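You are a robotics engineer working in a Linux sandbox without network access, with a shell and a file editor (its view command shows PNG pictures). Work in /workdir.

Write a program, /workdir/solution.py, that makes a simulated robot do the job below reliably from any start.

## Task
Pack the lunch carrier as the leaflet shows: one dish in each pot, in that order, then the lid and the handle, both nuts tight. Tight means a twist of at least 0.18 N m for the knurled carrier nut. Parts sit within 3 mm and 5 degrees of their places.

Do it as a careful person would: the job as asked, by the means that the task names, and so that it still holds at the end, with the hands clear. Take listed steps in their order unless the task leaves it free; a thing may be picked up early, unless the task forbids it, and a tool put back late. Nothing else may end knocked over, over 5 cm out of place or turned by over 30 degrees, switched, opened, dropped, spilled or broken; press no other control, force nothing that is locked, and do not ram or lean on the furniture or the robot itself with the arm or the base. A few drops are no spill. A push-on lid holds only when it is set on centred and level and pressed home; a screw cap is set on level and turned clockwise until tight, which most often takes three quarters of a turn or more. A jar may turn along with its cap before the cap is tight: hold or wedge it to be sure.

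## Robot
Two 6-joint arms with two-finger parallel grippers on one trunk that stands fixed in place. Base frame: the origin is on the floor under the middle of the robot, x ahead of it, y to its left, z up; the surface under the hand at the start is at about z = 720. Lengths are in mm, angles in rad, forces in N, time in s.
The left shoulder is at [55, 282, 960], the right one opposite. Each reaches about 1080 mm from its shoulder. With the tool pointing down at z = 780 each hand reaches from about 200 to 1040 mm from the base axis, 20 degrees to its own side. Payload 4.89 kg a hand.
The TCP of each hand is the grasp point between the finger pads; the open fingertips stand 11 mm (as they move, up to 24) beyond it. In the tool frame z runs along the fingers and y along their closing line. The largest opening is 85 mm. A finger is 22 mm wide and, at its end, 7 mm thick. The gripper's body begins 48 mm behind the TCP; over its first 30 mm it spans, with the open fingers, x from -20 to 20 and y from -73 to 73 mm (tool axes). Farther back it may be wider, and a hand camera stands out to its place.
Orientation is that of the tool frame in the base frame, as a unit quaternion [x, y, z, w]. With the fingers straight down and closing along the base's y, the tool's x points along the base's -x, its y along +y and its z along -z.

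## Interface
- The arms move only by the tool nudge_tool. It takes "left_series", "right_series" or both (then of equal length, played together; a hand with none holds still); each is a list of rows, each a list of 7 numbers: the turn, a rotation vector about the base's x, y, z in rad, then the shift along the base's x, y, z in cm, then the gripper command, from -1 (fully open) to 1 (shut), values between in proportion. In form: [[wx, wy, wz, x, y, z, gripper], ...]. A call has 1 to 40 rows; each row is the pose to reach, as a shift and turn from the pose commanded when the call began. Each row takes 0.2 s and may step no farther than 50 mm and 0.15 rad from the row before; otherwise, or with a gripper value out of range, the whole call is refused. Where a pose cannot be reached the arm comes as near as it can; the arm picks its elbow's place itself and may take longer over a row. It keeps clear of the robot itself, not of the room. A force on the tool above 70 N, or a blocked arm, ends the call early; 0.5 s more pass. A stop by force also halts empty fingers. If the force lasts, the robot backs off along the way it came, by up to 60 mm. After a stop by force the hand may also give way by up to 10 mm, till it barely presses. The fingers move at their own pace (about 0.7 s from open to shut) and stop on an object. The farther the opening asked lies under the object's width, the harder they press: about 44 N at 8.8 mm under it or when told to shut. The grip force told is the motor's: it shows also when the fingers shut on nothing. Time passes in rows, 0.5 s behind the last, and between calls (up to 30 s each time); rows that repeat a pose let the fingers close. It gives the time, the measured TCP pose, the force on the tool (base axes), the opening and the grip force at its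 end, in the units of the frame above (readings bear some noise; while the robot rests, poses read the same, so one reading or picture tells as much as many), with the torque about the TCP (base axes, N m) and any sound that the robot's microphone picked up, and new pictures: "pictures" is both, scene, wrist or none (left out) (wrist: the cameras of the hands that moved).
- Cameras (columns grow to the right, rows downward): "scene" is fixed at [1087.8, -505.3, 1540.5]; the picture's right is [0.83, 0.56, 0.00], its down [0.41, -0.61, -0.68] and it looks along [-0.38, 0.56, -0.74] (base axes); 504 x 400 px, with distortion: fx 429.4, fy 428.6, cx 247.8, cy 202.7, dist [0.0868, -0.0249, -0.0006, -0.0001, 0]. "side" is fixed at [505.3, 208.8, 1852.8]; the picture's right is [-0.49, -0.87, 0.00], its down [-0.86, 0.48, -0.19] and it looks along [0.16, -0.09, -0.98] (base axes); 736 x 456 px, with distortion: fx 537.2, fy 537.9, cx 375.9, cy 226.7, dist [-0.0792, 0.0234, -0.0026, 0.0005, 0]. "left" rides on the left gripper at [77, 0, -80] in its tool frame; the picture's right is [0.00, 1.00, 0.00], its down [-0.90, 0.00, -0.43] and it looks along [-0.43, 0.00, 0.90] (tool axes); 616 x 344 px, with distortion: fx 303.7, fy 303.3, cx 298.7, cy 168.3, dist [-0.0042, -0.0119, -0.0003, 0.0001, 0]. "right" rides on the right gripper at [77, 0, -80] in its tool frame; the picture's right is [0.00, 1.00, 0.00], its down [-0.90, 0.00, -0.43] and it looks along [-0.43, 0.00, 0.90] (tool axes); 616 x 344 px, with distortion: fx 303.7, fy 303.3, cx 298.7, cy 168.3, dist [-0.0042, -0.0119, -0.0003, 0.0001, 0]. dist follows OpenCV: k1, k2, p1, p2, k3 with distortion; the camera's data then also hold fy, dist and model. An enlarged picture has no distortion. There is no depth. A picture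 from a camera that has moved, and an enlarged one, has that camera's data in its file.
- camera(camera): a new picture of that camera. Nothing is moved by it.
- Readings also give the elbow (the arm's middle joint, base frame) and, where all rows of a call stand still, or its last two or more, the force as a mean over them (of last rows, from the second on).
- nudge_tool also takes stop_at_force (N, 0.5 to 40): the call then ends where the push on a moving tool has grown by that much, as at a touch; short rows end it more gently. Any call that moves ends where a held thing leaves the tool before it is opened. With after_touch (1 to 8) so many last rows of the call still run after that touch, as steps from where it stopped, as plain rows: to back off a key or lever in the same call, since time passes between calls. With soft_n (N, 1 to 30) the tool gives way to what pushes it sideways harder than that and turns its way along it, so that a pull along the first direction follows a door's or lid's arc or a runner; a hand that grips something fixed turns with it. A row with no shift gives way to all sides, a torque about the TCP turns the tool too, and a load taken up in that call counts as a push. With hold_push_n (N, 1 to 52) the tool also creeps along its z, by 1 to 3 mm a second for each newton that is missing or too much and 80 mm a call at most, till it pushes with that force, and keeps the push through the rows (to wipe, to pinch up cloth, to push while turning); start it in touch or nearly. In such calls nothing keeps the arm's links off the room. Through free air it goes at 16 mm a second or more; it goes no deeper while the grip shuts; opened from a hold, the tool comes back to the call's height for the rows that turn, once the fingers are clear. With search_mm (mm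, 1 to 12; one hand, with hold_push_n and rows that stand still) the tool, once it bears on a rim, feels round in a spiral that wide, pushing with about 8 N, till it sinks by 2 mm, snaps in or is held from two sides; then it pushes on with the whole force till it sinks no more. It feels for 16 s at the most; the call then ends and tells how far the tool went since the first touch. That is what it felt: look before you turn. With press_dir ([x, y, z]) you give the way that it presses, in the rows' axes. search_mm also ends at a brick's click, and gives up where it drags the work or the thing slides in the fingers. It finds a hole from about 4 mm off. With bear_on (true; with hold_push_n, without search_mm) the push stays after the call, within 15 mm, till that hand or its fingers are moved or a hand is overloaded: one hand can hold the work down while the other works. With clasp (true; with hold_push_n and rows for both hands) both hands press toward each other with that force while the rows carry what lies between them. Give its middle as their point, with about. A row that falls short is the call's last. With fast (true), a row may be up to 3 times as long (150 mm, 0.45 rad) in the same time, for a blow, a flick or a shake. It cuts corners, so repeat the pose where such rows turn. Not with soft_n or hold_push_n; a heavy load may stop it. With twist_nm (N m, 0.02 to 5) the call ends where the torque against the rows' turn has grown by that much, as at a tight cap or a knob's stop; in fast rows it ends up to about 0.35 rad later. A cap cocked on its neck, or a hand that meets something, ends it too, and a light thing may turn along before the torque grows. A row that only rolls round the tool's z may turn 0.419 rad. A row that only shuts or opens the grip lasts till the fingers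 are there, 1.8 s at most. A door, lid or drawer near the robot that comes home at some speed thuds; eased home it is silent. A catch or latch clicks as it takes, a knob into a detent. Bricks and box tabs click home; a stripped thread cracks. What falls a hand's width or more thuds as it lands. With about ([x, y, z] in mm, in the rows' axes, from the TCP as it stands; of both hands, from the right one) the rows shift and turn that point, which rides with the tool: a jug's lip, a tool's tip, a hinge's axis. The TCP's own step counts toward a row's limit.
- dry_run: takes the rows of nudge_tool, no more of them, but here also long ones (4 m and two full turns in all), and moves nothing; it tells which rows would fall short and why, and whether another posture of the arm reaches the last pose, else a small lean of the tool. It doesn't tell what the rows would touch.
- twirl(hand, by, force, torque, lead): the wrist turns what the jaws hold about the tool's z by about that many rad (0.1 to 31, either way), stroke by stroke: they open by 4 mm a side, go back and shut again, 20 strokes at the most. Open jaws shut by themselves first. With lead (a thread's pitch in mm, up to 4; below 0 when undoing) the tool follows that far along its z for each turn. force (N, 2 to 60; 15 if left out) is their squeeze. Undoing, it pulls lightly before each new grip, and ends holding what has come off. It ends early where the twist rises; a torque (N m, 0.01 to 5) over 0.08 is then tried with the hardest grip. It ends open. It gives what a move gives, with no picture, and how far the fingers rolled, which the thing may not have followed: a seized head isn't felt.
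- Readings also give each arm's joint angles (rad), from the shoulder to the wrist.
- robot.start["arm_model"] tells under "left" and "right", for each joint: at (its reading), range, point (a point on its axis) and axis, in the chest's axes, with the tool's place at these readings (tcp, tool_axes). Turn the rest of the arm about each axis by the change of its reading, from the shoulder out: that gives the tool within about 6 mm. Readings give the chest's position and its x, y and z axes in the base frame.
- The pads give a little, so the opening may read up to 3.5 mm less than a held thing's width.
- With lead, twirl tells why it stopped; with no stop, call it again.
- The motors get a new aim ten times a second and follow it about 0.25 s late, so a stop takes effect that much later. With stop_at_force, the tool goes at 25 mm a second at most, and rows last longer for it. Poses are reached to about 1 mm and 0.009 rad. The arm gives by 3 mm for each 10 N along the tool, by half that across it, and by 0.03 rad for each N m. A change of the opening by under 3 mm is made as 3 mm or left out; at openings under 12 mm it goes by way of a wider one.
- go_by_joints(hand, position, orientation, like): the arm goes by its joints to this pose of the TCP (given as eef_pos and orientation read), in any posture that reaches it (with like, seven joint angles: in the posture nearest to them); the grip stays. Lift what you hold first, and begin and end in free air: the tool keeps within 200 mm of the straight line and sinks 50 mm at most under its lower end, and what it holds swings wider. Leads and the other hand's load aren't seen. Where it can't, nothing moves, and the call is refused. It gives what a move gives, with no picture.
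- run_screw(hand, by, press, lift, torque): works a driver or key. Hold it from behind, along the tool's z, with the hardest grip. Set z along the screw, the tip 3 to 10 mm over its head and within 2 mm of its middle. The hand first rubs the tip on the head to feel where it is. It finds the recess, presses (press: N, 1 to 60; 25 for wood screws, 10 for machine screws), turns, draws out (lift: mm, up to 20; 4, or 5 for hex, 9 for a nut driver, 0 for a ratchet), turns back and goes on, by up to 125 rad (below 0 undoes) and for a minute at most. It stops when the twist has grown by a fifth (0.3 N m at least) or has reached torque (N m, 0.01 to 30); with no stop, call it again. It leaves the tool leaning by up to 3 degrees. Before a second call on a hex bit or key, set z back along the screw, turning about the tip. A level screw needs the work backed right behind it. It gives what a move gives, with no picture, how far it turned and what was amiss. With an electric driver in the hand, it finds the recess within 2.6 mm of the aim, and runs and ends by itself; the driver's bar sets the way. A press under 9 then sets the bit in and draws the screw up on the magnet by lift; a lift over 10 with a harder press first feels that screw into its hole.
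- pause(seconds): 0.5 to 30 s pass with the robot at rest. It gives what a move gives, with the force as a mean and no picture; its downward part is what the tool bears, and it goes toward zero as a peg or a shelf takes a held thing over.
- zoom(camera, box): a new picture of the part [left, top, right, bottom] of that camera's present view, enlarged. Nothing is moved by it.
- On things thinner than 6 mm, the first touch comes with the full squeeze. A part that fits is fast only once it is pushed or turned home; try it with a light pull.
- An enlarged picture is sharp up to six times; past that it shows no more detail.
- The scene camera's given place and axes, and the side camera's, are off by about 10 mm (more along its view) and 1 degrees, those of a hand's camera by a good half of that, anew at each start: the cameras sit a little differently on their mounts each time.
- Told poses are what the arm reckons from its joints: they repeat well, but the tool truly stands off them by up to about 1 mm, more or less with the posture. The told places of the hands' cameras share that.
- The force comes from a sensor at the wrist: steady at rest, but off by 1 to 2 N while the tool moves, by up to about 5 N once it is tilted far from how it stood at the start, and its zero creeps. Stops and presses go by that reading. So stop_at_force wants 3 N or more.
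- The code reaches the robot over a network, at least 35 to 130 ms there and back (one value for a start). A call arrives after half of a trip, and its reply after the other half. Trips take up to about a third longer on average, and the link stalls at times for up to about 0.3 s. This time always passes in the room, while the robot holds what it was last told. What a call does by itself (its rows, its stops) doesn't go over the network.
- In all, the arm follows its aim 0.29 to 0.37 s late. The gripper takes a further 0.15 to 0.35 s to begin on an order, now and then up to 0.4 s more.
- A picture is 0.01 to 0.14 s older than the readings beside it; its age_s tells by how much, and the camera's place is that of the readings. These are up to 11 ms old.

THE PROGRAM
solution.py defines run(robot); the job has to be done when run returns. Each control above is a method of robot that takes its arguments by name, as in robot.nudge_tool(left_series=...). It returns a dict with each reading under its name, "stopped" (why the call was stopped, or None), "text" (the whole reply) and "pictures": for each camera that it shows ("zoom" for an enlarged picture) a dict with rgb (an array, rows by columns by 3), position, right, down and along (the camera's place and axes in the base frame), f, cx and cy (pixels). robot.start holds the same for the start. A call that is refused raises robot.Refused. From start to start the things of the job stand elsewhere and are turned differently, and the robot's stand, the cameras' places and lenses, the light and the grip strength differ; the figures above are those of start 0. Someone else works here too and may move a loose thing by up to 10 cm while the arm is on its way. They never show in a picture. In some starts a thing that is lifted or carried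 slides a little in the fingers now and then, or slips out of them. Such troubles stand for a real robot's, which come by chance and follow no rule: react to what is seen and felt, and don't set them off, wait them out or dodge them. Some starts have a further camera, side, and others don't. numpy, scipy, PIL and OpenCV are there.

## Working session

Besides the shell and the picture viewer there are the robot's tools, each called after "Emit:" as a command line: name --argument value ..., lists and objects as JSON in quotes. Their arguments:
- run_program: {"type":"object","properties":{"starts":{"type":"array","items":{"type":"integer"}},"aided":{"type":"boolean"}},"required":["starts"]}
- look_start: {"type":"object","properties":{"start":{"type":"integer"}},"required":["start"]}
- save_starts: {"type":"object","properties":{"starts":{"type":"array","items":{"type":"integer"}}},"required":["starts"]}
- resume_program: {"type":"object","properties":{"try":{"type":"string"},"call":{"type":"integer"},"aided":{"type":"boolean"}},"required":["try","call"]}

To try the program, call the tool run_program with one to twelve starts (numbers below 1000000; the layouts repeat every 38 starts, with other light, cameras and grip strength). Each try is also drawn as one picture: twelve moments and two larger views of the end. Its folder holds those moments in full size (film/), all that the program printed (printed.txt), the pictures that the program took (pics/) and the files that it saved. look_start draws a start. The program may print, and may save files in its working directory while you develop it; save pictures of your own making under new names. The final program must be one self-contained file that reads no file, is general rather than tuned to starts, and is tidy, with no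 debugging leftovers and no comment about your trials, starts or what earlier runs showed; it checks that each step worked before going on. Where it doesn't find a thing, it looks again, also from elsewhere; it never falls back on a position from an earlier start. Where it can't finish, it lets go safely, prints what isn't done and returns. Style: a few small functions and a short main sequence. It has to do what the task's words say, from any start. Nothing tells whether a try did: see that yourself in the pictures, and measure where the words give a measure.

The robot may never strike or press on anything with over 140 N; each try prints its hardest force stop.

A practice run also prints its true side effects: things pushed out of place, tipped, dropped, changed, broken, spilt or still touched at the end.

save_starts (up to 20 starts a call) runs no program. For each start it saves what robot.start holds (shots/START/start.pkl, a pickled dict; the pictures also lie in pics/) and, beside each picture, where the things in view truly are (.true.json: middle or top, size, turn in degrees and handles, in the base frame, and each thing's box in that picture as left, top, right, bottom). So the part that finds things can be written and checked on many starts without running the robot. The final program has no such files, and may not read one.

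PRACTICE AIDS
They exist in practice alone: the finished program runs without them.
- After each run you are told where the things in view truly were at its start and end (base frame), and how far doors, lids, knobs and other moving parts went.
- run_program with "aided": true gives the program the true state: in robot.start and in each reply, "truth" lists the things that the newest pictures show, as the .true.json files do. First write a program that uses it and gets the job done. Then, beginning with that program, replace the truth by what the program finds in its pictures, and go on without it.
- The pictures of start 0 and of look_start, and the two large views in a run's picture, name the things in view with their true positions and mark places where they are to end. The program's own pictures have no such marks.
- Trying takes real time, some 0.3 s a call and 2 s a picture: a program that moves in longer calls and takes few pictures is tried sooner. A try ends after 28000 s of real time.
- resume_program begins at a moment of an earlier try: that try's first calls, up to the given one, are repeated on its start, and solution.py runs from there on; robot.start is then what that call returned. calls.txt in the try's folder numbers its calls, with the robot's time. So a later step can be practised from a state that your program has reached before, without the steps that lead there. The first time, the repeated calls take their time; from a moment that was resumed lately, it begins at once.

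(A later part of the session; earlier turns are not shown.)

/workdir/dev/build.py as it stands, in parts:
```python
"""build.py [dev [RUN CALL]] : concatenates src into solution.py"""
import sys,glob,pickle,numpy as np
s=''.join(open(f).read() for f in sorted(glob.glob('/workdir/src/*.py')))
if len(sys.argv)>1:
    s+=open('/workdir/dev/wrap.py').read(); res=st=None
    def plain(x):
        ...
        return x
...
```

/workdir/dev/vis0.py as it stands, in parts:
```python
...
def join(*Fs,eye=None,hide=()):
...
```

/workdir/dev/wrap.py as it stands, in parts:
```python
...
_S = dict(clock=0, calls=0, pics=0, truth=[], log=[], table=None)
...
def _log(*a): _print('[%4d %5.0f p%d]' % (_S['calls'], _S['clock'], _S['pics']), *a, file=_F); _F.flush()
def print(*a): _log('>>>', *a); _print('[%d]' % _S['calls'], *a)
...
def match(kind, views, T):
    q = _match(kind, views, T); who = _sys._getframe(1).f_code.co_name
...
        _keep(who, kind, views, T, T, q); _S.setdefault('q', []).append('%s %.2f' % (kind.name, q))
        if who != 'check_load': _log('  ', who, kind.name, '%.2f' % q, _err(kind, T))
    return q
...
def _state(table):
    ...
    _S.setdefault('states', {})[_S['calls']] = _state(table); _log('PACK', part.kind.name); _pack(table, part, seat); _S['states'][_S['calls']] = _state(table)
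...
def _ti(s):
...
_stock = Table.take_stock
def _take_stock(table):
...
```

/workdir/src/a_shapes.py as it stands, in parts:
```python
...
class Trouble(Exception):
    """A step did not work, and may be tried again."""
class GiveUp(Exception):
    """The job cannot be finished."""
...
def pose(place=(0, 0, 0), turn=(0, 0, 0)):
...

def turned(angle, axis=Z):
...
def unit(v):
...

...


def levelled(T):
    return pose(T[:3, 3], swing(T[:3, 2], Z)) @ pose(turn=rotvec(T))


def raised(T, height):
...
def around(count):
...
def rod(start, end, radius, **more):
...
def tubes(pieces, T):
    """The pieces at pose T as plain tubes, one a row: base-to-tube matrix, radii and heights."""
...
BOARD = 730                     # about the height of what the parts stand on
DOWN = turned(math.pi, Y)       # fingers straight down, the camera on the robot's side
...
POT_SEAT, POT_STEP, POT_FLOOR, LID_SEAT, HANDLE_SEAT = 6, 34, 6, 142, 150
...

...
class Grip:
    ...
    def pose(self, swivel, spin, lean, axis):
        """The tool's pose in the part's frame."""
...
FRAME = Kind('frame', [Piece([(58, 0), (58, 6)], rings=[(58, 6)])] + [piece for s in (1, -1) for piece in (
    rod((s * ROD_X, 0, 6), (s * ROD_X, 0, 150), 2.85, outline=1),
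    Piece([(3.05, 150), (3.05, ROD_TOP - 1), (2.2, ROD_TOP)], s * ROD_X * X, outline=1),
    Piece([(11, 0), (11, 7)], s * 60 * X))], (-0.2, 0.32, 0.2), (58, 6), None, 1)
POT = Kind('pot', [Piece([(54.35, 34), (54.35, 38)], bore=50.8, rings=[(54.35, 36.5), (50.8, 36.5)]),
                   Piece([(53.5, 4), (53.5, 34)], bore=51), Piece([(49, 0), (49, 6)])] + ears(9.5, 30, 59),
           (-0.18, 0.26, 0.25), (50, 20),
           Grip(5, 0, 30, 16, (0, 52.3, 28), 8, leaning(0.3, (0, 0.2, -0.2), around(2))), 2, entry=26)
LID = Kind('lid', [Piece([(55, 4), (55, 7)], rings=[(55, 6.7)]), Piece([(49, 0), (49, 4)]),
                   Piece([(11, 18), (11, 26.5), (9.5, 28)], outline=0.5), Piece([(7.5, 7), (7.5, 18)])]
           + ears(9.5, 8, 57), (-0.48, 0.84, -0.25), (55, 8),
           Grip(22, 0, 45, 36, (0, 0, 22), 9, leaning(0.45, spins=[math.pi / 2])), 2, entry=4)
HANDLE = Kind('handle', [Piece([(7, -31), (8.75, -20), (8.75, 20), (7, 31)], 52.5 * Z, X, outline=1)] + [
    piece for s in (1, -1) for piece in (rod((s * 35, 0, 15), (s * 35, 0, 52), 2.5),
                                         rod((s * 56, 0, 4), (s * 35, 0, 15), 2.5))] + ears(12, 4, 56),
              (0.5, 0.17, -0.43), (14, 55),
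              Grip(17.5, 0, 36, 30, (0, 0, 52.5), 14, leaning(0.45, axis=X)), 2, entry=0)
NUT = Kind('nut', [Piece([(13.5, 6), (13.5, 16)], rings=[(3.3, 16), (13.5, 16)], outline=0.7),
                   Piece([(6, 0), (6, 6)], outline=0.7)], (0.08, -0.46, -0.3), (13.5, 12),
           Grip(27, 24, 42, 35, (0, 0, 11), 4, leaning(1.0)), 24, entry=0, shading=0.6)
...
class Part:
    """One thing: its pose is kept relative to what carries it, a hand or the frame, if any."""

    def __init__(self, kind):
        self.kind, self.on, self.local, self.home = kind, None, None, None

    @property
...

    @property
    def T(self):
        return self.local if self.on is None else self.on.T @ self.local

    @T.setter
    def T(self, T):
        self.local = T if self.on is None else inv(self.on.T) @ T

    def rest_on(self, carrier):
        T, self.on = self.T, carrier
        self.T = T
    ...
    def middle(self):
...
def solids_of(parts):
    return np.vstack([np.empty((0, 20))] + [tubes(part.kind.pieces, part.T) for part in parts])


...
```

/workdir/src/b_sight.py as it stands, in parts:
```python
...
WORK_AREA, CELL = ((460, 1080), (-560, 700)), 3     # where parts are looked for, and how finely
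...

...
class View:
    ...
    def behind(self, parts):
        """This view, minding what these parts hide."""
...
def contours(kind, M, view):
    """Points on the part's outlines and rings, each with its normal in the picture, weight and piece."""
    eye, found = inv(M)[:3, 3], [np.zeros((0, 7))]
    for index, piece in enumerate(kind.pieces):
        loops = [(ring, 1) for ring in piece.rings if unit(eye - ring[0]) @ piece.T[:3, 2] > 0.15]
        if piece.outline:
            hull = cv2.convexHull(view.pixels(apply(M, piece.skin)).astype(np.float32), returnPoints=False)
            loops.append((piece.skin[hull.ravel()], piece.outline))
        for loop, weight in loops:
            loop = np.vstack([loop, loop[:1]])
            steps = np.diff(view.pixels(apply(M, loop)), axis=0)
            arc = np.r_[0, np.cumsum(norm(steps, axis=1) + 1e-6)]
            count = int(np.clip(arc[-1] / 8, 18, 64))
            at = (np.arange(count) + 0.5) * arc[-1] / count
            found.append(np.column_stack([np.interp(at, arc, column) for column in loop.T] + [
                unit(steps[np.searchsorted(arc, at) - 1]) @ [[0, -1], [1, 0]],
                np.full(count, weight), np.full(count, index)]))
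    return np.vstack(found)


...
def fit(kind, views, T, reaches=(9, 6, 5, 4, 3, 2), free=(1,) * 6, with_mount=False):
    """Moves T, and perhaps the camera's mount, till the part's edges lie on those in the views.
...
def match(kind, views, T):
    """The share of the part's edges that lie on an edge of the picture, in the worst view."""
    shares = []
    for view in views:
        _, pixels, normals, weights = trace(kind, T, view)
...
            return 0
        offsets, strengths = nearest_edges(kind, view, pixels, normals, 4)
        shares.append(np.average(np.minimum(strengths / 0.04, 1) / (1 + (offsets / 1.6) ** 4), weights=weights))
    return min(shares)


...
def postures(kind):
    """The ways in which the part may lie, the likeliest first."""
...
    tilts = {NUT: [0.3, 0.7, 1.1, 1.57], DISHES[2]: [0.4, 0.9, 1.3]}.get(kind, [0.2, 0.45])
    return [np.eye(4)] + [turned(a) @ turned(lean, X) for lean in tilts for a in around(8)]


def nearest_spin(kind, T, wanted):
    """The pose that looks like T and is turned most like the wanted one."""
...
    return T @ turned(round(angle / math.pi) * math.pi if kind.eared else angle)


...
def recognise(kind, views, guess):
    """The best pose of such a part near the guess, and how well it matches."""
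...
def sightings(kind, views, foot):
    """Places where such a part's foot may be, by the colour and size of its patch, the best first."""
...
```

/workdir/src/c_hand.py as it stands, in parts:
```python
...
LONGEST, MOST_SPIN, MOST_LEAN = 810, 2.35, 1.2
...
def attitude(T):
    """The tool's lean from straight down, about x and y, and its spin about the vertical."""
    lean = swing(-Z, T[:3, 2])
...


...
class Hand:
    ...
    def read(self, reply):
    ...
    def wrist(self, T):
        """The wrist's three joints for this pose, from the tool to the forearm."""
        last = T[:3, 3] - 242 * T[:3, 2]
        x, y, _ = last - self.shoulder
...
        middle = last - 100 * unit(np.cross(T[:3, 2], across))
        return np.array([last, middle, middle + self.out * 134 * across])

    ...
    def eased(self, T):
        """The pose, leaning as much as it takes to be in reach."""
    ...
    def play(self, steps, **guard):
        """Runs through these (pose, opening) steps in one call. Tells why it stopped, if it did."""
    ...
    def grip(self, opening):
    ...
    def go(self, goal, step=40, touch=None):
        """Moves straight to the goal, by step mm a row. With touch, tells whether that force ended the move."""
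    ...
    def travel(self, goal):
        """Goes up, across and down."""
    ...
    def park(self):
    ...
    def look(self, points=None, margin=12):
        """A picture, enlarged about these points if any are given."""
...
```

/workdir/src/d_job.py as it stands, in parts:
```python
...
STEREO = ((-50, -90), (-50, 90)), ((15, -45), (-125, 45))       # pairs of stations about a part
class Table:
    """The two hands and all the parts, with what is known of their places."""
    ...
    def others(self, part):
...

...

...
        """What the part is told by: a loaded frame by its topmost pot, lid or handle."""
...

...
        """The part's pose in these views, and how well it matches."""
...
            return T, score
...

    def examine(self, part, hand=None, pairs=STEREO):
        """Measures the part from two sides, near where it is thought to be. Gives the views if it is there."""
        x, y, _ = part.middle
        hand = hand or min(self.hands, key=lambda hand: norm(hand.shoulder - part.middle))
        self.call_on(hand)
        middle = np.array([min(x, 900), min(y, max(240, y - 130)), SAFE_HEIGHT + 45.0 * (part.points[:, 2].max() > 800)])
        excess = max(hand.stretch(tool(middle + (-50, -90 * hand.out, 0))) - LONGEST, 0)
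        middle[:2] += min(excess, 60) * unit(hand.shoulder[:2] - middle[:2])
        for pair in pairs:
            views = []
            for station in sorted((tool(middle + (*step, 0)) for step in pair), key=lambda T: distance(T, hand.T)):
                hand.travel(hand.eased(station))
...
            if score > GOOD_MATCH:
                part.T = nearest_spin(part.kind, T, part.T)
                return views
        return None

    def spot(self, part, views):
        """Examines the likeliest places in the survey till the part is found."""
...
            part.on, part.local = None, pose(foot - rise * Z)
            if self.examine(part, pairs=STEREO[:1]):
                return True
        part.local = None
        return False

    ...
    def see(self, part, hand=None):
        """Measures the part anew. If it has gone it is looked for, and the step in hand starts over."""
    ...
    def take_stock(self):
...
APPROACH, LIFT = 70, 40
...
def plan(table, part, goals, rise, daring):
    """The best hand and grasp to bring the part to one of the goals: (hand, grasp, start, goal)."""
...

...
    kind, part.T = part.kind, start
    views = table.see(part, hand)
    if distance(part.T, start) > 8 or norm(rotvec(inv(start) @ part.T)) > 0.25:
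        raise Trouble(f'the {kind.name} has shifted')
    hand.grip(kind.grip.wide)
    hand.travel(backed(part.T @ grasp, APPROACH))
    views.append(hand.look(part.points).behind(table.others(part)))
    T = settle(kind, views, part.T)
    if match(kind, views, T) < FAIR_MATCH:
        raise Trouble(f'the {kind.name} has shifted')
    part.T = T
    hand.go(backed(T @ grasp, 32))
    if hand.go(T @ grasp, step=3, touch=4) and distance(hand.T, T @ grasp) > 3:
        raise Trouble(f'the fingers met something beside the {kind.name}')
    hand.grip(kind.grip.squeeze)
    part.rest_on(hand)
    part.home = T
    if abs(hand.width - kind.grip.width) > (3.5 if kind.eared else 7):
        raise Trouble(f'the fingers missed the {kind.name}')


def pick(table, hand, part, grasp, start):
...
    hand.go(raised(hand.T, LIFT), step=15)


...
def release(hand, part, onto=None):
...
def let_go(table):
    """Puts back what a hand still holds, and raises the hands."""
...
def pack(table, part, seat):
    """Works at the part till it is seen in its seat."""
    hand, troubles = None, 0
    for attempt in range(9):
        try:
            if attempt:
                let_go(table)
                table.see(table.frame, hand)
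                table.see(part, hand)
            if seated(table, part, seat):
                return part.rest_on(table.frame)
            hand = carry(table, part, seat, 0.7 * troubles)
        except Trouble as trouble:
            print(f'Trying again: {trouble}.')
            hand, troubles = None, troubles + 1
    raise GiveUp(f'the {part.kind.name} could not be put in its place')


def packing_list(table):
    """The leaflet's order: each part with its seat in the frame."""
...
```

```bash
cd /workdir && sed "s/np.float64//g; s/'//g; s/\.0,/,/g; s/\.0\]/]/g" runs/014_start0/log.txt | cut -c1-300
```

```text
[   4   964 p2]  see frame left match 0.94 [749.1  70.5 730.3] yaw -87.7 tilt 0.0 ERR [0.1 0.5 0.1] yaw 0.3 tilt 0.0 0.0s
[   4   964 p2] arrive [ 0.   -0.   -1.53]
[  18   986 p6] [-67.57   0.73 158.25] [(frame, [749, 70, 816], -88, 0), (handle, [749, 71, 910], -88, 0), (nut, [747, 138, 898], 110, 0), (nut, [751, 2, 898], 47, 0)]
[  18   986 p6] arrive [ 0.   -0.    1.61]
[  32  1007 p10] [ 67.29  -0.6  158.58] [(frame, [749, 70, 816], -88, 0), (handle, [749, 71, 910], -88, 0), (nut, [747, 138, 898], 109, 0), (nut, [751, 2, 898], 48, 0)]
[  97  1140 p12] centre left [747.17 138.66 887.26] d [ 0.12  0.58 -0.02] z 157.0 [(frame, [750, 71, 816], -88, 0), (handle, [749, 71, 910], -87, 0), (nut, [747, 138, 896], 7, 0), (nut, [752, 3, 897], 6, 0)]
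[ 108  1158 p14] centre right [752.14   3.56 887.66] d [0.93 0.28 0.04] z 157.4 [(frame, [749, 70, 816], -88, 0), (handle, [749, 71, 910], -87, 0), (nut, [747, 138, 896], 7, 0), (nut, [752, 2, 896], -52, 0)]
[ 175  1290 p16] centre left [747.41 139.19 886.32] d [0.24 0.54 0.33] z 156.0 [(frame, [750, 71, 816], -88, 0), (handle, [750, 71, 910], -87, 0), (nut, [747, 139, 895], -86, 0), (nut, [753, 3, 895], -87, 0)]
[ 186  1306 p18] centre right [752.65   4.16 886.08] d [ 0.51  0.6  -0.31] z 155.8 [(frame, [750, 71, 816], -88, 0), (handle, [750, 71, 910], -87, 0), (nut, [748, 139, 895], -87, 0), (nut, [753, 3, 895], -144, 0)]
[ 253  1434 p20] centre left [747.4  139.31 884.71] d [-0.01  0.11 -0.34] z 154.4 [(frame, [750, 71, 816], -88, 0), (handle, [750, 72, 910], -87, 0), (nut, [747, 139, 894], 179, 0), (nut, [753, 3, 894], 172, 0)]
[ 264  1451 p22] centre right [753.34   4.64 884.79] d [ 0.69  0.48 -0.01] z 154.5 [(frame, [750, 71, 816], -88, 0), (handle, [750, 72, 910], -87, 0), (nut, [748, 139, 894], 179, 0), (nut, [753, 3, 894], 114, 0)]
[ 331  1579 p24] centre left [747.8  139.67 883.63] d [0.4  0.37 0.19] z 153.3 [(frame, [751, 71, 816], -87, 0), (handle, [750, 72, 910], -87, 0), (nut, [748, 139, 892], 83, 0), (nut, [754, 4, 893], 77, 0)]
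[ 342  1595 p26] centre right [753.96   4.86 883.75] d [0.63 0.22 0.23] z 153.4 [(frame, [751, 71, 816], -87, 0), (handle, [750, 72, 910], -87, 0), (nut, [748, 139, 892], 83, 0), (nut, [754, 3, 893], 20, 0)]
[ 396  1705 p26]    stop left stopped in row 3 (left hand): the torque grew by the amount  [747.7, 139.6, 913.4] [-0.1, 0.2, 0.5] 25.8 []
[ 396  1705 p26] snug left 38
[ 401  1712 p28] centre left [748.11 140.02 882.65] d [ 0.31  0.34 -0.02] z 152.3 [(frame, [751, 72, 816], -87, 0), (handle, [751, 73, 910], -87, 0), (nut, [748, 140, 892], 94, 0), (nut, [755, 4, 892], 33, 0)]
[ 407  1722 p28]    stop right stopped in row 5 (right hand): the torque grew by the amount [753.9, 5.8, 913.6] [-0.2, 1.6, -0.6] 25.8 []
[ 407  1722 p28] snug right 38
[ 412  1728 p30] centre right [754.94   5.37 882.88] d [0.98 0.51 0.08] z 152.6 [(frame, [751, 72, 816], -87, 0), (handle, [751, 73, 910], -87, 0), (nut, [748, 140, 892], 94, 0), (nut, [755, 4, 892], 23, 0)]
[ 414  1731 p30] STATE
[ 441  1778 p30] curve left zero 0.01 0.03 0.04 0.11 0.09 0.05 0.05 0.1 0.07 0.06 0.02 0.07 -0.02 0.08 0.1 0.11 0.08 0.08 0.11 0.1 0.12 0.11 later 0.09 0.08 F [-0.7, 0.3, 5.7] w 25.8
[ 446  1784 p32] centre left [748.66 141.04 882.56] d [ 0.54  1.03 -0.09] z 152.3 [(frame, [752, 73, 816], -87, 0), (handle, [751, 74, 910], -87, 0), (nut, [749, 141, 891], 48, 0), (nut, [756, 5, 892], 21, 0)]
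[ 475  1834 p32] curve left zero 0.03 -0.02 0.07 0.09 0.08 0.08 0.09 0.09 0.07 0.11 0.11 0.09 0.09 0.08 0.09 0.1 0.09 0.09 0.09 0.12 0.08 0.11 later 0.09 0.02 F [1.4, 0.2, 9.3] w 26.5
[ 480  1839 p34] centre left [749.03 141.13 882.3 ] d [ 0.37  0.09 -0.27] z 152.0 [(frame, [752, 73, 816], -87, 0), (handle, [751, 73, 910], -87, 0), (nut, [749, 141, 891], -10, 0), (nut, [755, 5, 892], 19, 0)]
[ 497  1868 p34] curve left zero 0.02 0.08 0.12 0.11 0.12 0.1 0.12 0.12 0.13 0.16 later 0.11 0.07 F [0, 1.3, -6.8] w 26.5
[ 502  1874 p36] centre left [749.62 141.18 882.46] d [0.59 0.06 0.17] z 152.2 [(frame, [752, 73, 816], -88, 0), (handle, [752, 73, 910], -87, 0), (nut, [750, 141, 891], -34, 0), (nut, [755, 5, 892], 18, 0)]
[ 531  1925 p36] curve right zero 0.00 0.02 0.04 -0.03 0.08 0.08 0.07 0.07 0.11 0.09 0.08 0.07 0.08 0.07 0.07 0.09 0.08 0.12 0.09 0.12 0.08 0.09 later 0.08 0.07 F [-1.3, 2.8, -0.8] w 25.8
[ 536  1931 p38] centre right [755.9    5.67 882.67] d [ 0.96  0.3  -0.2 ] z 152.4 [(frame, [753, 72, 816], -88, 0), (handle, [752, 73, 910], -88, 0), (nut, [751, 140, 891], -34, 0), (nut, [756, 4, 891], -40, 0)]
[ 565  1980 p38] curve right zero 0.01 0.07 0.08 0.1 0.1 0.11 0.1 0.09 0.1 0.12 0.08 0.13 0.12 0.09 0.09 0.0 0.12 0.13 0.1 0.13 0.12 0.12 later 0.15 0.1 F [-1.9, 3.5, 6.7] w 26.5
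[ 570  1986 p40] centre right [757.12   6.64 882.55] d [ 1.23  0.97 -0.12] z 152.3 [(frame, [754, 73, 816], -87, 0), (handle, [752, 74, 910], -87, 0), (nut, [750, 141, 891], -34, 0), (nut, [757, 5, 891], -98, 0)]
[ 580  2002 p40] curve right zero 0.00 0.21 0.17 later 0.12 0.15 F [-1.2, -2.6, -0.3] w 26.5
[ 585  2008 p42] centre right [758.26   6.7  882.27] d [ 1.13  0.06 -0.28] z 152.0 [(frame, [754, 73, 816], -87, 0), (handle, [753, 73, 910], -87, 0), (nut, [750, 141, 891], -34, 0), (nut, [758, 5, 891], -101, 0)]
[ 611  2053 p42] curve left zero 0.02 0.17 0.12 0.13 0.12 0.1 0.17 0.16 0.12 0.18 0.13 0.25 0.19 0.13 0.03 -0.02 0.1 0.27 0.45 later 0.39 0.42 F [4.4, -0.7, 2.9] w 26.5
[ 616  2059 p44] centre left [750.08 141.06 882.27] d [ 0.46 -0.12 -0.19] z 152.0 [(frame, [754, 73, 816], -86, 0), (handle, [753, 73, 910], -86, 0), (nut, [750, 141, 891], -58, 0), (nut, [759, 5, 891], -102, 0)]
[ 634  2089 p44] curve right zero -0.01 0.13 0.11 0.16 0.1 0.14 0.17 0.14 0.17 0.16 0.45 later 0.45 0.42 F [-2.9, 2.5, 7.1] w 26.5
[ 639  2096 p46] centre right [759.29   6.17 882.61] d [ 1.03 -0.53  0.34] z 152.3 [(frame, [755, 73, 816], -86, 0), (handle, [753, 73, 910], -86, 0), (nut, [750, 140, 891], -58, 0), (nut, [759, 5, 891], -125, 0)]
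[ 654  2121 p46] curve left zero 0.02 -0.03 0.17 0.08 0.07 0.05 0.16 0.35 later 0.43 0.24 F [3.6, 3.1, 2.9] w 26.5
[ 659  2128 p48] centre left [750.6  141.22 882.1 ] d [ 0.52  0.16 -0.18] z 151.8 [(frame, [755, 73, 816], -86, 0), (handle, [754, 73, 910], -86, 0), (nut, [751, 141, 891], -58, 0), (nut, [760, 5, 891], -125, 0)]
[ 669  2144 p48] curve right zero 0.01 0.03 0.33 later 0.29 0.19 F [-2.1, -1.9, 2.9] w 26.9
[ 674  2151 p50] centre right [759.67   6.88 882.17] d [ 0.38  0.71 -0.44] z 151.9 [(frame, [755, 73, 816], -86, 0), (handle, [754, 74, 910], -86, 0), (nut, [751, 141, 891], -58, 0), (nut, [759, 5, 891], -125, 0)]
[ 676  2154 p50] STATE
[ 716  2226 p50] curve left zero 0.01 -0.04 -0.14 -0.16 -0.14 -0.08 -0.03 -0.08 0.05 0.04 -0.08 -0.14 -0.13 -0.12 -0.13 -0.14 -0.1 -0.16 -0.16 -0.1 -0.02 -0.1 -0.13 -0.09 -0.11 -0.1 -0.1 -0.14 -0.12 -0.14 -0.09 -0.13 -0.06 -0.09 -0.12 later -0.08 -0.1 F [0.4, -6.3, 7.1] w 26.5
[ 721  2234 p52] centre left [750.91 141.52 882.3 ] d [0.31 0.3  0.2 ] z 152.0 [(frame, [755, 73, 816], -86, 0), (handle, [754, 74, 910], -86, 0), (nut, [751, 141, 891], -16, 0), (nut, [760, 6, 891], -125, 0)]
[ 755  2293 p52] curve right zero 0.00 0.26 0.32 0.26 0.24 0.18 0.11 0.05 0.04 0.09 0.22 0.27 0.42 0.42 0.4 0.3 0.27 0.25 0.17 0.1 0.03 -0.03 0.04 0.25 0.36 0.51 0.45 later 0.38 0.43 F [-4.6, 2.8, -0.7] w 26.9
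[ 760  2300 p54] centre right [760.47   6.43 882.43] d [ 0.8  -0.45  0.25] z 152.1 [(frame, [756, 73, 816], -86, 0), (handle, [755, 73, 910], -86, 0), (nut, [751, 141, 891], -15, 0), (nut, [760, 5, 891], -125, 0)]
[ 794  2359 p54] curve right zero 0.00 0.24 0.28 0.19 0.2 0.18 0.13 0.07 -0.01 0.08 0.27 0.3 0.48 0.39 0.37 0.32 0.25 0.14 0.14 0.16 0.02 -0.05 0.06 0.23 0.37 0.48 0.42 later 0.4 0.26 F [-1.5, 3.1, -0.4] w 26.9
[ 799  2366 p56] centre right [761.42   6.29 882.56] d [ 0.94 -0.14  0.13] z 152.3 [(frame, [756, 73, 816], -86, 0), (handle, [755, 73, 910], -86, 0), (nut, [751, 141, 891], -14, 0), (nut, [761, 5, 891], -124, 0)]
[ 833  2426 p56] curve right zero 0.01 0.16 0.3 0.26 0.19 0.17 0.08 0.01 -0.02 0.09 0.25 0.38 0.52 0.36 0.34 0.28 0.25 0.21 0.18 0.02 0.01 -0.05 0.12 0.19 0.37 0.52 0.44 later 0.31 0.26 F [-4.3, 1.7, 3] w 26.9
[ 838  2431 p58] centre right [762.28   6.64 882.38] d [ 0.87  0.36 -0.18] z 152.1 [(frame, [757, 73, 816], -86, 0), (handle, [755, 73, 910], -85, 0), (nut, [751, 141, 891], -14, 0), (nut, [762, 5, 891], -124, 0)]
[ 840  2434 p58] >>> END 2434 s
```

```bash
cd /workdir
cat > src/e_nuts.py <<'EOF'


# ---------------------------------------------------------------- turning the nuts

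STROKE = 0.5        # the fingers clear the handle within this angle, either way
SNUG, FIRM, AMPLE = 0.13, 0.24, 0.38        # twists in N m; the task asks for 0.18


class Turner:
    """A hand at a nut on its rod. It turns the nut in short strokes and holds it in between,
    so that the carrier does not turn along with the other nut."""

    def __init__(self, table, hand, nut):
        self.handle, self.hand, self.nut = table.handle, hand, nut
        self.snug = self.tight = False
        nut.local = pose(nut.local[:3, 3]) @ turned(math.pi * (nut.local[0, 3] > 0))    # camera outward
        leans = [x * X + y * Y for x in np.linspace(-0.3, 0.3, 21) for y in np.linspace(-0.4, 0, 14)]
        self.grasp = min((NUT.grip.pose(0, 0, norm(lean), unit(lean)) for lean in leans), key=self.awkwardness)

    def awkwardness(self, grasp):
        stretch = max(self.hand.stretch(self.nut.T @ turned(a) @ grasp) for a in (-STROKE, 0, STROKE))
        return max(stretch + 5 - LONGEST, 0) + norm(grasp[:2, 2] * (30, 60))

    def at(self, angle, lift=0):
        return raised(self.nut.T @ turned(angle) @ self.grasp, lift)

    def on_thread(self, angle):
        return self.at(angle, (angle - STROKE) / math.tau * NUT_PITCH), self.hand.opening

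    def measure(self, lift=0):
        """Measures the nut from both ends of the stroke."""
        hand, nut, views = self.hand, self.nut, []
        hand.grip(NUT.grip.loose)
        for angle in (-STROKE, STROKE):
            hand.travel(hand.eased(self.at(angle, lift)))
            views.append(hand.look(nut.points, 8).behind([self.handle]))
        T = fit(NUT, views, nut.T, (6, 5, 4, 3, 2, 2), (0, 0, 0, 1, 1, 1))
        if match(NUT, views, T) < FAIR_MATCH:
            raise Trouble('a nut is not where it had been')
        nut.T = T

    def take_hold(self, opening):
        self.hand.grip(NUT.grip.loose)
        self.hand.go(self.at(STROKE))
        self.hand.grip(opening)
        if abs(self.hand.width - NUT.grip.width) > 2.5:
            raise Trouble('the fingers missed a nut')

    def arrive(self):
        self.measure(30)
        self.hand.go(self.hand.eased(self.at(0, 20)))
        if self.hand.go(self.at(0), step=3, touch=4):
            raise Trouble('the fingers met something beside a nut')
        self.measure()
        self.take_hold(NUT.grip.squeeze)

    def run_down(self):
        """One quick, light stroke, which ends where the nut comes to bear."""
        self.take_hold(NUT.grip.squeeze)
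        self.snug = bool(self.hand.play([self.on_thread(a) for a in np.linspace(STROKE, -STROKE, 9)[1:]], twist_nm=SNUG))
        self.nut.local[2, 3] = max(self.nut.local[2, 3] - STROKE / math.pi * NUT_PITCH, NUT_SEAT - 1)

    def twist(self, angle):
        self.hand.play([self.on_thread(angle)] * 5)
        return self.hand.moment[2]

    def tighten(self):
        """One slow stroke with the hardest grip. The nut is tight when it withstands the twist."""
        self.hand.grip(NUT.grip.loose)
        self.hand.go(self.at(STROKE))
        zero, twists = self.twist(STROKE), []
        self.take_hold(0)
        for angle in np.linspace(STROKE, -STROKE, 26)[1:]:
            twists.append(self.twist(angle) - zero)
            self.tight = len(twists) > 3 and (min(twists[-4:]) > FIRM or min(twists[-2:]) > AMPLE)
            if self.tight:
                return


def face_robot(table, daring):
    """Turns the carrier by its handle, if need be, so that each hand has one rod on its side."""
    frame, handle = table.frame, table.handle
    skew = heading(frame.T) % math.pi - math.pi / 2
    if abs(skew) < 0.45:
        return
    choice = plan(table, handle, [handle.T @ turned(-skew)], 0, daring)
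    if not choice:
        raise Trouble('no way to grasp the handle')
    hand, grasp, start, end = choice
    take(table, hand, handle, grasp, start)
    start, held = frame.T, inv(frame.T) @ hand.T
    for angle in np.linspace(0, heading(inv(handle.T) @ end), 7)[1:]:
        frame.T = start @ turned(angle)
        hand.go(frame.T @ held)
    release(hand, handle, frame)
    raise Trouble('the carrier had to be turned first')


def turn_nuts(table):
    """Both nuts go down in step, or the first would lever up the lid."""
    nuts = sorted(table.nuts, key=lambda nut: -nut.T[1, 3])
    turners = [Turner(table, hand, nut) for hand, nut in zip(table.hands, nuts)]
    try:
        for turner in turners:
            turner.arrive()
        for _ in range(55):
            for turner in turners:
                if not turner.snug:
                    turner.run_down()
                elif not turner.tight and all(each.snug for each in turners):
                    turner.tighten()
    finally:
        for hand in table.hands:
            hand.grip(NUT.grip.loose)
    for turner in turners:
        turner.measure()
        if not turner.tight or turner.nut.local[2, 3] > NUT_SEAT + 2.5:
            raise Trouble('a nut is not down and tight')


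def fasten(table):
    for attempt in range(5):
        try:
            let_go(table)
            table.see(table.frame)
            face_robot(table, 0.7 * attempt)
            return turn_nuts(table)
        except Trouble as trouble:
            print(f'Trying again: {trouble}.')
    raise GiveUp('the nuts could not be tightened')
EOF
cat > src/f_main.py <<'EOF'


def withdraw(table):
    for _ in range(3):
        try:
            let_go(table)
            for hand in table.hands:
                hand.park()
            return
        except Trouble as trouble:
            print(f'Trying again: {trouble}.')


def run(robot):
    table = Table(robot)
    try:
        table.take_stock()
        for part, seat in packing_list(table):
            pack(table, part, seat)
        fasten(table)
        print('The carrier is packed, and both nuts are tight.')
    except (GiveUp, Trouble, robot.Refused) as reason:
        print(f'The job is not done: {reason}.')
    withdraw(table)
EOF
python - <<'EOF'
def sub(p,*pairs):
    s=open(p).read()
    for a,b in pairs:
        assert a in s,(p,a)
        s=s.replace(a,b)
    open(p,'w').write(s)
sub('/workdir/src/a_shapes.py',
("NUT_START, NUT_SEAT, NUT_PITCH = 160, 154, 1.0","NUT_START, NUT_SEAT, NUT_PITCH = 160, 153.5, 1.0"),
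("def levelled(T):","""def heading(T):
    return math.atan2(T[1, 0] - T[0, 1], T[0, 0] + T[1, 1])


def levelled(T):"""))
sub('/workdir/src/b_sight.py',
("GOOD_MATCH = 0.6","GOOD_MATCH, FAIR_MATCH = 0.6, 0.5"),
("np.clip(arc[-1] / 8, 12, 64)","np.clip(arc[-1] / 8, 18, 64)"),
("        if len(pixels) < 12:\n            return 0","        if len(pixels) < 8:\n            return 0"),
("""    if kind is HANDLE:
        return [turned(a / 2) for a in around(48)]
    tilts = {FRAME: [], NUT""","""    if kind in (FRAME, HANDLE):
        return [turned(a / 2) for a in around(48 if kind is HANDLE else 12)]
    tilts = {NUT"""),
("""    M = inv(T) @ wanted
    angle = math.atan2(M[1, 0] - M[0, 1], M[0, 0] + M[1, 1])
""","""    angle = heading(inv(T) @ wanted)
"""))
sub('/workdir/src/c_hand.py',
("""    flat = pose(turn=-lean) @ T @ DOWN
    return np.r_[lean[:2], math.atan2(flat[1, 0], flat[0, 0])]""","""    return np.r_[lean[:2], heading(pose(turn=-lean) @ T @ DOWN)]"""),
("""        heading = math.atan2(y, x) + self.out * math.asin(134 / max(math.hypot(x, y), 134))
        across = np.array([-math.sin(heading), math.cos(heading), 0])""","""        bearing = math.atan2(y, x) + self.out * math.asin(134 / max(math.hypot(x, y), 134))
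        across = np.array([-math.sin(bearing), math.cos(bearing), 0])"""))
sub('/workdir/src/d_job.py',
("""    def examine(self, part, hand=None, pairs=STEREO):""","""    def mark(self, part):
        \"\"\"What the part is told by: a loaded frame by its topmost pot, lid or handle.\"\"\"
        load = [other for other in self.parts if other.on is part and other.kind.eared]
        return max(load, key=lambda other: other.local[2, 3], default=part)

    def measure(self, part, views):
        \"\"\"The part's pose in these views, and how well it matches.\"\"\"
        mark, guess = self.mark(part), part.T
        T, score = recognise(mark.kind, [view.behind(self.others(mark)) for view in views], mark.T)
        if mark is part:
            return T, score
        results = []
        for part.T in (pose((*T[:2, 3], guess[2, 3]), heading(nearest_spin(FRAME, T, guess)) * Z), guess):
            T = fit(FRAME, [view.behind(self.others(part)) for view in views], part.T, free=(0, 0, 1, 1, 1, 1))
            results.append((T, match(FRAME, views, T)))
        return max(results, key=lambda result: result[1])

    def examine(self, part, hand=None, pairs=STEREO):"""),
("""                views.append(hand.look(part.points, 22).behind(self.others(part)))
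            T, score = recognise(part.kind, views, part.T)""","""                views.append(hand.look(np.vstack([part.points, self.mark(part).points]), 22))
            T, score = self.measure(part, views)"""),
("""        \"\"\"Examines the likeliest places in the survey till the part is found. The frame is told by its load.\"\"\"
        load = [p for p in self.others(part) if p.on is part and p.kind in (POT, LID)]
        mark, rise = max([(p.kind, p.local[2, 3]) for p in load], key=lambda m: m[1], default=(part.kind, 0))
        taken = [p.middle[:2] for p in self.others(part) if p.on is not part]
        free = (foot for foot in sightings(mark, views, BOARD + rise) if all(norm(foot[:2] - t) > 30 for t in taken))
        for foot in islice(free, 5):
            part.on, part.local = None, pose(foot - rise * Z)
            if self.examine(part, pairs=STEREO[:1]):
                return True
        part.local = None
        return False""","""        \"\"\"Examines the likeliest places in the survey till the part is found.\"\"\"
        mark = self.mark(part)
        rise = 0 if mark is part else mark.local[2, 3]
        taken = [other.middle[:2] for other in self.others(part) if other.on is not part]
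        feet = sightings(mark.kind, views, BOARD + rise)
        for foot in islice((foot for foot in feet if all(norm(foot[:2] - t) > 30 for t in taken)), 5):
            part.on, part.local = None, pose(foot - rise * Z)
            if self.examine(part, pairs=STEREO[:1]):
                return True
        part.local = None
        return False"""),
("        return [other for other in self.parts if other is not part and other.local is not None]",
 "        return [other for other in self.parts if other is not part and other.known]"),
("def pick(table, hand, part, grasp, start):","def take(table, hand, part, grasp, start):"),
("""        raise Trouble(f'the fingers missed the {kind.name}')
    hand.go(raised(hand.T, LIFT), step=15)
""","""        raise Trouble(f'the fingers missed the {kind.name}')


def pick(table, hand, part, grasp, start):
    take(table, hand, part, grasp, start)
    hand.go(raised(hand.T, LIFT), step=15)
"""),
("GOOD_MATCH - 0.1","FAIR_MATCH"),
("""            if attempt:
                table.see(table.frame, hand)""","""            if attempt:
                let_go(table)
                table.see(table.frame, hand)"""),
("""            hand, troubles = None, troubles + 1
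            let_go(table)
""","""            hand, troubles = None, troubles + 1
"""))
sub('/workdir/src/a_shapes.py',
("""    @property
    def T(self):
        return self.local if""","""    @property
    def known(self):
        return self.local is not None and getattr(self.on, 'known', True)

    @property
    def T(self):
        return self.local if"""),
("[tubes(p.kind.pieces, p.T) for p in parts if p.local is not None]","[tubes(part.kind.pieces, part.T) for part in parts]"))
sub('/workdir/dev/wrap.py',
("if who in ('check_load', 'pick', 'calibrate'):","if who in ('check_load', 'take', 'calibrate', 'measure'):"),
("_stock = Table.take_stock","""_tighten = Turner.tighten; _twist = Turner.twist
def _tw(s, a):
    m = _twist(s, a); _S['tw'].append(m); return m
def _ti(s):
    _S['tw'] = []
    try: _tighten(s)
    finally: _log('tighten', s.hand.side, 'strokes', getattr(s, 'n', 0), ' '.join('%.2f' % (m - _S['tw'][0]) for m in _S['tw'][1:]), s.tight)
    if s.tight: print('tight', s.hand.side, getattr(s, 'n', 0), '%.2f' % (max(_S['tw']) - _S['tw'][0]))
    s.n = getattr(s, 'n', 0) + (len(_S['tw']) - 1) / 25
_down = Turner.run_down
def _rd(s): _down(s); s.n = getattr(s, 'n', 0) + 1
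Turner.twist, Turner.tighten, Turner.run_down = _tw, _ti, _rd
_fasten = fasten
def fasten(table):
    _S.setdefault('states', {})[_S['calls']] = _state(table); _log('FASTEN'); _fasten(table); _log('nuts', [n.local[:3, 3] for n in table.nuts])
_stock = Table.take_stock"""))
EOF
python dev/build.py dev
```

```text
1264 lines
```

Emit:
run_program --starts '[2,17,19,35]' --aided true

```text
start 2: the program ran to its end; ended at 2466 s after 1546 calls; force stops 0; side effects: none; picture: runs/015_start2/film.png
truly, at the start (base frame, mm): lunch carrier frame middle [855.0, -7.0, 816.0], turned -90.0 degrees; carrier pot middle [877.0, 168.0, 749.0], turned -90.0 degrees; thick corn cake middle [686.0, -326.0, 742.0], turned 7.0 degrees; carrier pot middle [733.0, 168.0, 749.0], turned -90.0 degrees; pork patty middle [864.0, -145.0, 741.0], turned 68.0 degrees; carrier pot middle [937.0, 359.0, 749.0], turned 84.0 degrees; green sauce tub middle [779.0, -330.0, 745.0], turned -179.0 degrees; carrier pot middle [694.0, 426.0, 749.0], turned -26.0 degrees; little caramel flan middle [694.0, -406.0, 743.0], turned 66.0 degrees; carrier lid middle [733.0, -172.0, 744.0], turned -90.0 degrees; carrier handle middle [720.0, -7.0, 760.0], turned -90.0 degrees; knurled carrier nut middle [975.0, 133.0, 728.0], turned -111.0 degrees; knurled carrier nut middle [904.0, -241.0, 738.0], turned -139.0 degrees; green serving mat middle [805.0, -352.0, 732.0], turned -90.0 degrees; lunch board middle [805.0, -7.0, 725.0], turned -90.0 degrees
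truly, at the end (base frame, mm): lunch carrier frame middle [851.0, 3.0, 816.0], turned -89.0 degrees; carrier pot middle [851.0, 3.0, 754.0], turned -89.0 degrees; thick corn cake middle [851.0, 10.0, 751.0], turned 94.0 degrees; carrier pot middle [850.0, 2.0, 788.0], turned -89.0 degrees; pork patty middle [848.0, 0.0, 786.0], turned 70.0 degrees; carrier pot middle [851.0, 2.0, 822.0], turned 91.0 degrees; green sauce tub middle [850.0, 1.0, 820.0], turned -140.0 degrees; carrier pot middle [850.0, 3.0, 856.0], turned -90.0 degrees; little caramel flan middle [847.0, 3.0, 853.0], turned 50.0 degrees; carrier lid middle [850.0, 4.0, 885.0], turned -89.0 degrees; carrier handle middle [849.0, 4.0, 910.0], turned -89.0 degrees; knurled carrier nut middle [850.0, 71.0, 891.0], turned 81.0 degrees; knurled carrier nut middle [851.0, -65.0, 891.0], turned 157.0 degrees
[152] Trying again: the fingers met something beside the corn cake.
[171] Trying again: the corn cake has shifted.
[191] Trying again: the corn cake has shifted.
[210] Trying again: the corn cake has shifted.
[226] Trying again: the corn cake has shifted.
[249] Trying again: the fingers missed the corn cake.
[279] Trying again: the fingers missed the corn cake.
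[530] Trying again: the flan has shifted.
[773] Trying again: the nut does not go home.
[806] Trying again: the fingers met something beside the nut.
[922] Trying again: the nut does not go home.
[1503] tight left 41.0 0.29
[1528] tight right 41.0 0.35
[1538] The carrier is packed, and both nuts are tight.
[1546] END 2466 s

start 17: the program ran to its end; ended at 1193 s after 762 calls; force stops 0; side effects: none; picture: runs/015_start17/film.png
truly, at the start (base frame, mm): lunch carrier frame middle [839.0, 30.0, 816.0], turned -2.0 degrees; carrier pot middle [900.0, 189.0, 749.0], turned -94.0 degrees; thick corn cake middle [646.0, -270.0, 738.0], turned 152.0 degrees; carrier pot middle [725.0, 232.0, 749.0], turned 172.0 degrees; pork patty middle [818.0, -390.0, 745.0], turned -62.0 degrees; carrier pot middle [936.0, 426.0, 749.0], turned 83.0 degrees; green sauce tub middle [784.0, -268.0, 745.0], turned -178.0 degrees; carrier pot middle [727.0, 393.0, 749.0], turned -168.0 degrees; little caramel flan middle [681.0, -358.0, 742.0], turned 87.0 degrees; carrier lid middle [735.0, -142.0, 744.0], turned -94.0 degrees; carrier handle middle [732.0, 24.0, 760.0], turned -94.0 degrees; knurled carrier nut middle [992.0, 194.0, 728.0], turned 9.0 degrees; knurled carrier nut middle [949.0, -173.0, 738.0], turned 119.0 degrees; green serving mat middle [796.0, -326.0, 732.0], turned -94.0 degrees; lunch board middle [817.0, 18.0, 725.0], turned -94.0 degrees
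truly, at the end (base frame, mm): lunch carrier frame middle [839.0, 30.0, 816.0], turned -3.0 degrees; carrier pot middle [838.0, 31.0, 755.0], turned -172.0 degrees; thick corn cake middle [838.0, 30.0, 752.0], turned -146.0 degrees; carrier pot middle [839.0, 30.0, 789.0], turned 178.0 degrees; pork patty middle [837.0, 29.0, 787.0], turned -36.0 degrees; carrier pot middle [839.0, 30.0, 857.0], turned -2.0 degrees; green sauce tub middle [837.0, 30.0, 821.0], turned -148.0 degrees; carrier pot middle [839.0, 31.0, 823.0], turned 177.0 degrees; little caramel flan middle [838.0, 28.0, 854.0], turned 100.0 degrees; carrier lid middle [839.0, 31.0, 886.0], turned 178.0 degrees; carrier handle middle [837.0, 30.0, 910.0], turned 177.0 degrees; knurled carrier nut middle [992.0, 194.0, 728.0], turned 9.0 degrees; knurled carrier nut middle [940.0, -194.0, 743.0], turned -167.0 degrees
[498] Trying again: the frame has shifted.
[537] Trying again: the frame has shifted.
[576] Trying again: the frame has shifted.
[615] Trying again: the frame has shifted.
[654] Trying again: the frame has shifted.
[693] Trying again: the frame has shifted.
[733] Trying again: the nut has slipped.
[751] Trying again: no way to grasp the nut.
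[761] Trying again: no way to grasp the nut.
[761] The job is not done: the nut could not be put in its place.
[762] END 1193 s

start 19: the program ran to its end; ended at 618 s after 391 calls; force stops 0; side effects: none; picture: runs/015_start19/film.png
truly, at the start (base frame, mm): lunch carrier frame middle [903.0, -16.0, 816.0], turned -89.0 degrees; carrier pot middle [921.0, 159.0, 749.0], turned -89.0 degrees; thick corn cake middle [734.0, -320.0, 741.0], turned -69.0 degrees; carrier pot middle [777.0, 156.0, 749.0], turned -89.0 degrees; pork patty middle [731.0, -438.0, 741.0], turned 35.0 degrees; carrier pot middle [967.0, 384.0, 749.0], turned 47.0 degrees; green sauce tub middle [869.0, -325.0, 745.0], turned -172.0 degrees; carrier pot middle [765.0, 373.0, 749.0], turned -92.0 degrees; little caramel flan middle [875.0, -444.0, 744.0], turned -46.0 degrees; carrier lid middle [784.0, -184.0, 744.0], turned -89.0 degrees; carrier handle middle [768.0, -19.0, 760.0], turned -89.0 degrees; knurled carrier nut middle [935.0, -140.0, 738.0], turned 81.0 degrees; knurled carrier nut middle [931.0, -189.0, 738.0], turned 54.0 degrees; green serving mat middle [860.0, -362.0, 732.0], turned -89.0 degrees; lunch board middle [853.0, -17.0, 725.0], turned -89.0 degrees
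truly, at the end (base frame, mm): lunch carrier frame middle [903.0, -16.0, 816.0], turned -89.0 degrees; carrier pot middle [903.0, -17.0, 755.0], turned -89.0 degrees; thick corn cake middle [731.0, -322.0, 740.0], turned -65.0 degrees; carrier pot middle [777.0, 156.0, 749.0], turned -89.0 degrees; pork patty middle [731.0, -438.0, 741.0], turned 35.0 degrees; carrier pot middle [967.0, 384.0, 749.0], turned 47.0 degrees; green sauce tub middle [870.0, -325.0, 745.0], turned -172.0 degrees; carrier pot middle [765.0, 373.0, 749.0], turned -92.0 degrees; little caramel flan middle [876.0, -444.0, 744.0], turned -46.0 degrees; carrier lid middle [784.0, -184.0, 744.0], turned -89.0 degrees; carrier handle middle [768.0, -19.0, 760.0], turned -89.0 degrees; knurled carrier nut middle [935.0, -140.0, 738.0], turned 81.0 degrees; knurled carrier nut middle [931.0, -189.0, 738.0], turned 54.0 degrees
[185] Trying again: the corn cake was not where it had been.
[243] Trying again: the corn cake was not where it had been.
[301] Trying again: the corn cake was not where it had been.
[359] Trying again: the corn cake was not where it had been.
[390] The job is not done: the corn cake could not be put in its place.
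[391] END 618 s

start 35: the program ran to its end; ended at 880 s after 561 calls; force stops 0; side effects: none; picture: runs/015_start35/film.png
truly, at the start (base frame, mm): lunch carrier frame middle [840.0, 45.0, 816.0], turned -89.0 degrees; carrier pot middle [913.0, 266.0, 749.0], turned -114.0 degrees; thick corn cake middle [884.0, -236.0, 744.0], turned 168.0 degrees; carrier pot middle [715.0, 218.0, 749.0], turned -89.0 degrees; pork patty middle [848.0, -372.0, 745.0], turned -143.0 degrees; carrier pot middle [901.0, 463.0, 749.0], turned 142.0 degrees; green sauce tub middle [657.0, -270.0, 741.0], turned -113.0 degrees; carrier pot middle [662.0, 474.0, 749.0], turned 118.0 degrees; little caramel flan middle [762.0, -407.0, 737.0], turned -24.0 degrees; carrier lid middle [718.0, -133.0, 744.0], turned -95.0 degrees; carrier handle middle [685.0, 29.0, 760.0], turned 44.0 degrees; knurled carrier nut middle [951.0, -141.0, 733.0], turned -87.0 degrees; knurled carrier nut middle [872.0, -119.0, 738.0], turned 10.0 degrees; green serving mat middle [794.0, -301.0, 732.0], turned -89.0 degrees; lunch board middle [790.0, 44.0, 725.0], turned -89.0 degrees
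truly, at the end (base frame, mm): lunch carrier frame middle [840.0, 45.0, 816.0], turned -89.0 degrees; carrier pot middle [840.0, 44.0, 789.0], turned -88.0 degrees; thick corn cake middle [839.0, 43.0, 752.0], turned -144.0 degrees; carrier pot middle [839.0, 45.0, 755.0], turned -89.0 degrees; pork patty middle [837.0, 43.0, 787.0], turned -94.0 degrees; carrier pot middle [840.0, 45.0, 823.0], turned 92.0 degrees; green sauce tub middle [840.0, 44.0, 821.0], turned -70.0 degrees; carrier pot middle [839.0, 45.0, 857.0], turned 91.0 degrees; little caramel flan middle [837.0, 43.0, 854.0], turned 22.0 degrees; carrier lid middle [840.0, 45.0, 886.0], turned -89.0 degrees; carrier handle middle [840.0, 43.0, 910.0], turned 91.0 degrees; knurled carrier nut middle [951.0, -141.0, 733.0], turned -87.0 degrees; knurled carrier nut middle [872.0, -119.0, 738.0], turned 10.0 degrees
[481] Trying again: no way to grasp the nut.
[490] Trying again: no way to grasp the nut.
[500] Trying again: no way to grasp the nut.
[510] Trying again: no way to grasp the nut.
[520] Trying again: no way to grasp the nut.
[530] Trying again: no way to grasp the nut.
[540] Trying again: no way to grasp the nut.
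[550] Trying again: no way to grasp the nut.
[560] Trying again: no way to grasp the nut.
[560] The job is not done: the nut could not be put in its place.
[561] END 880 s
```

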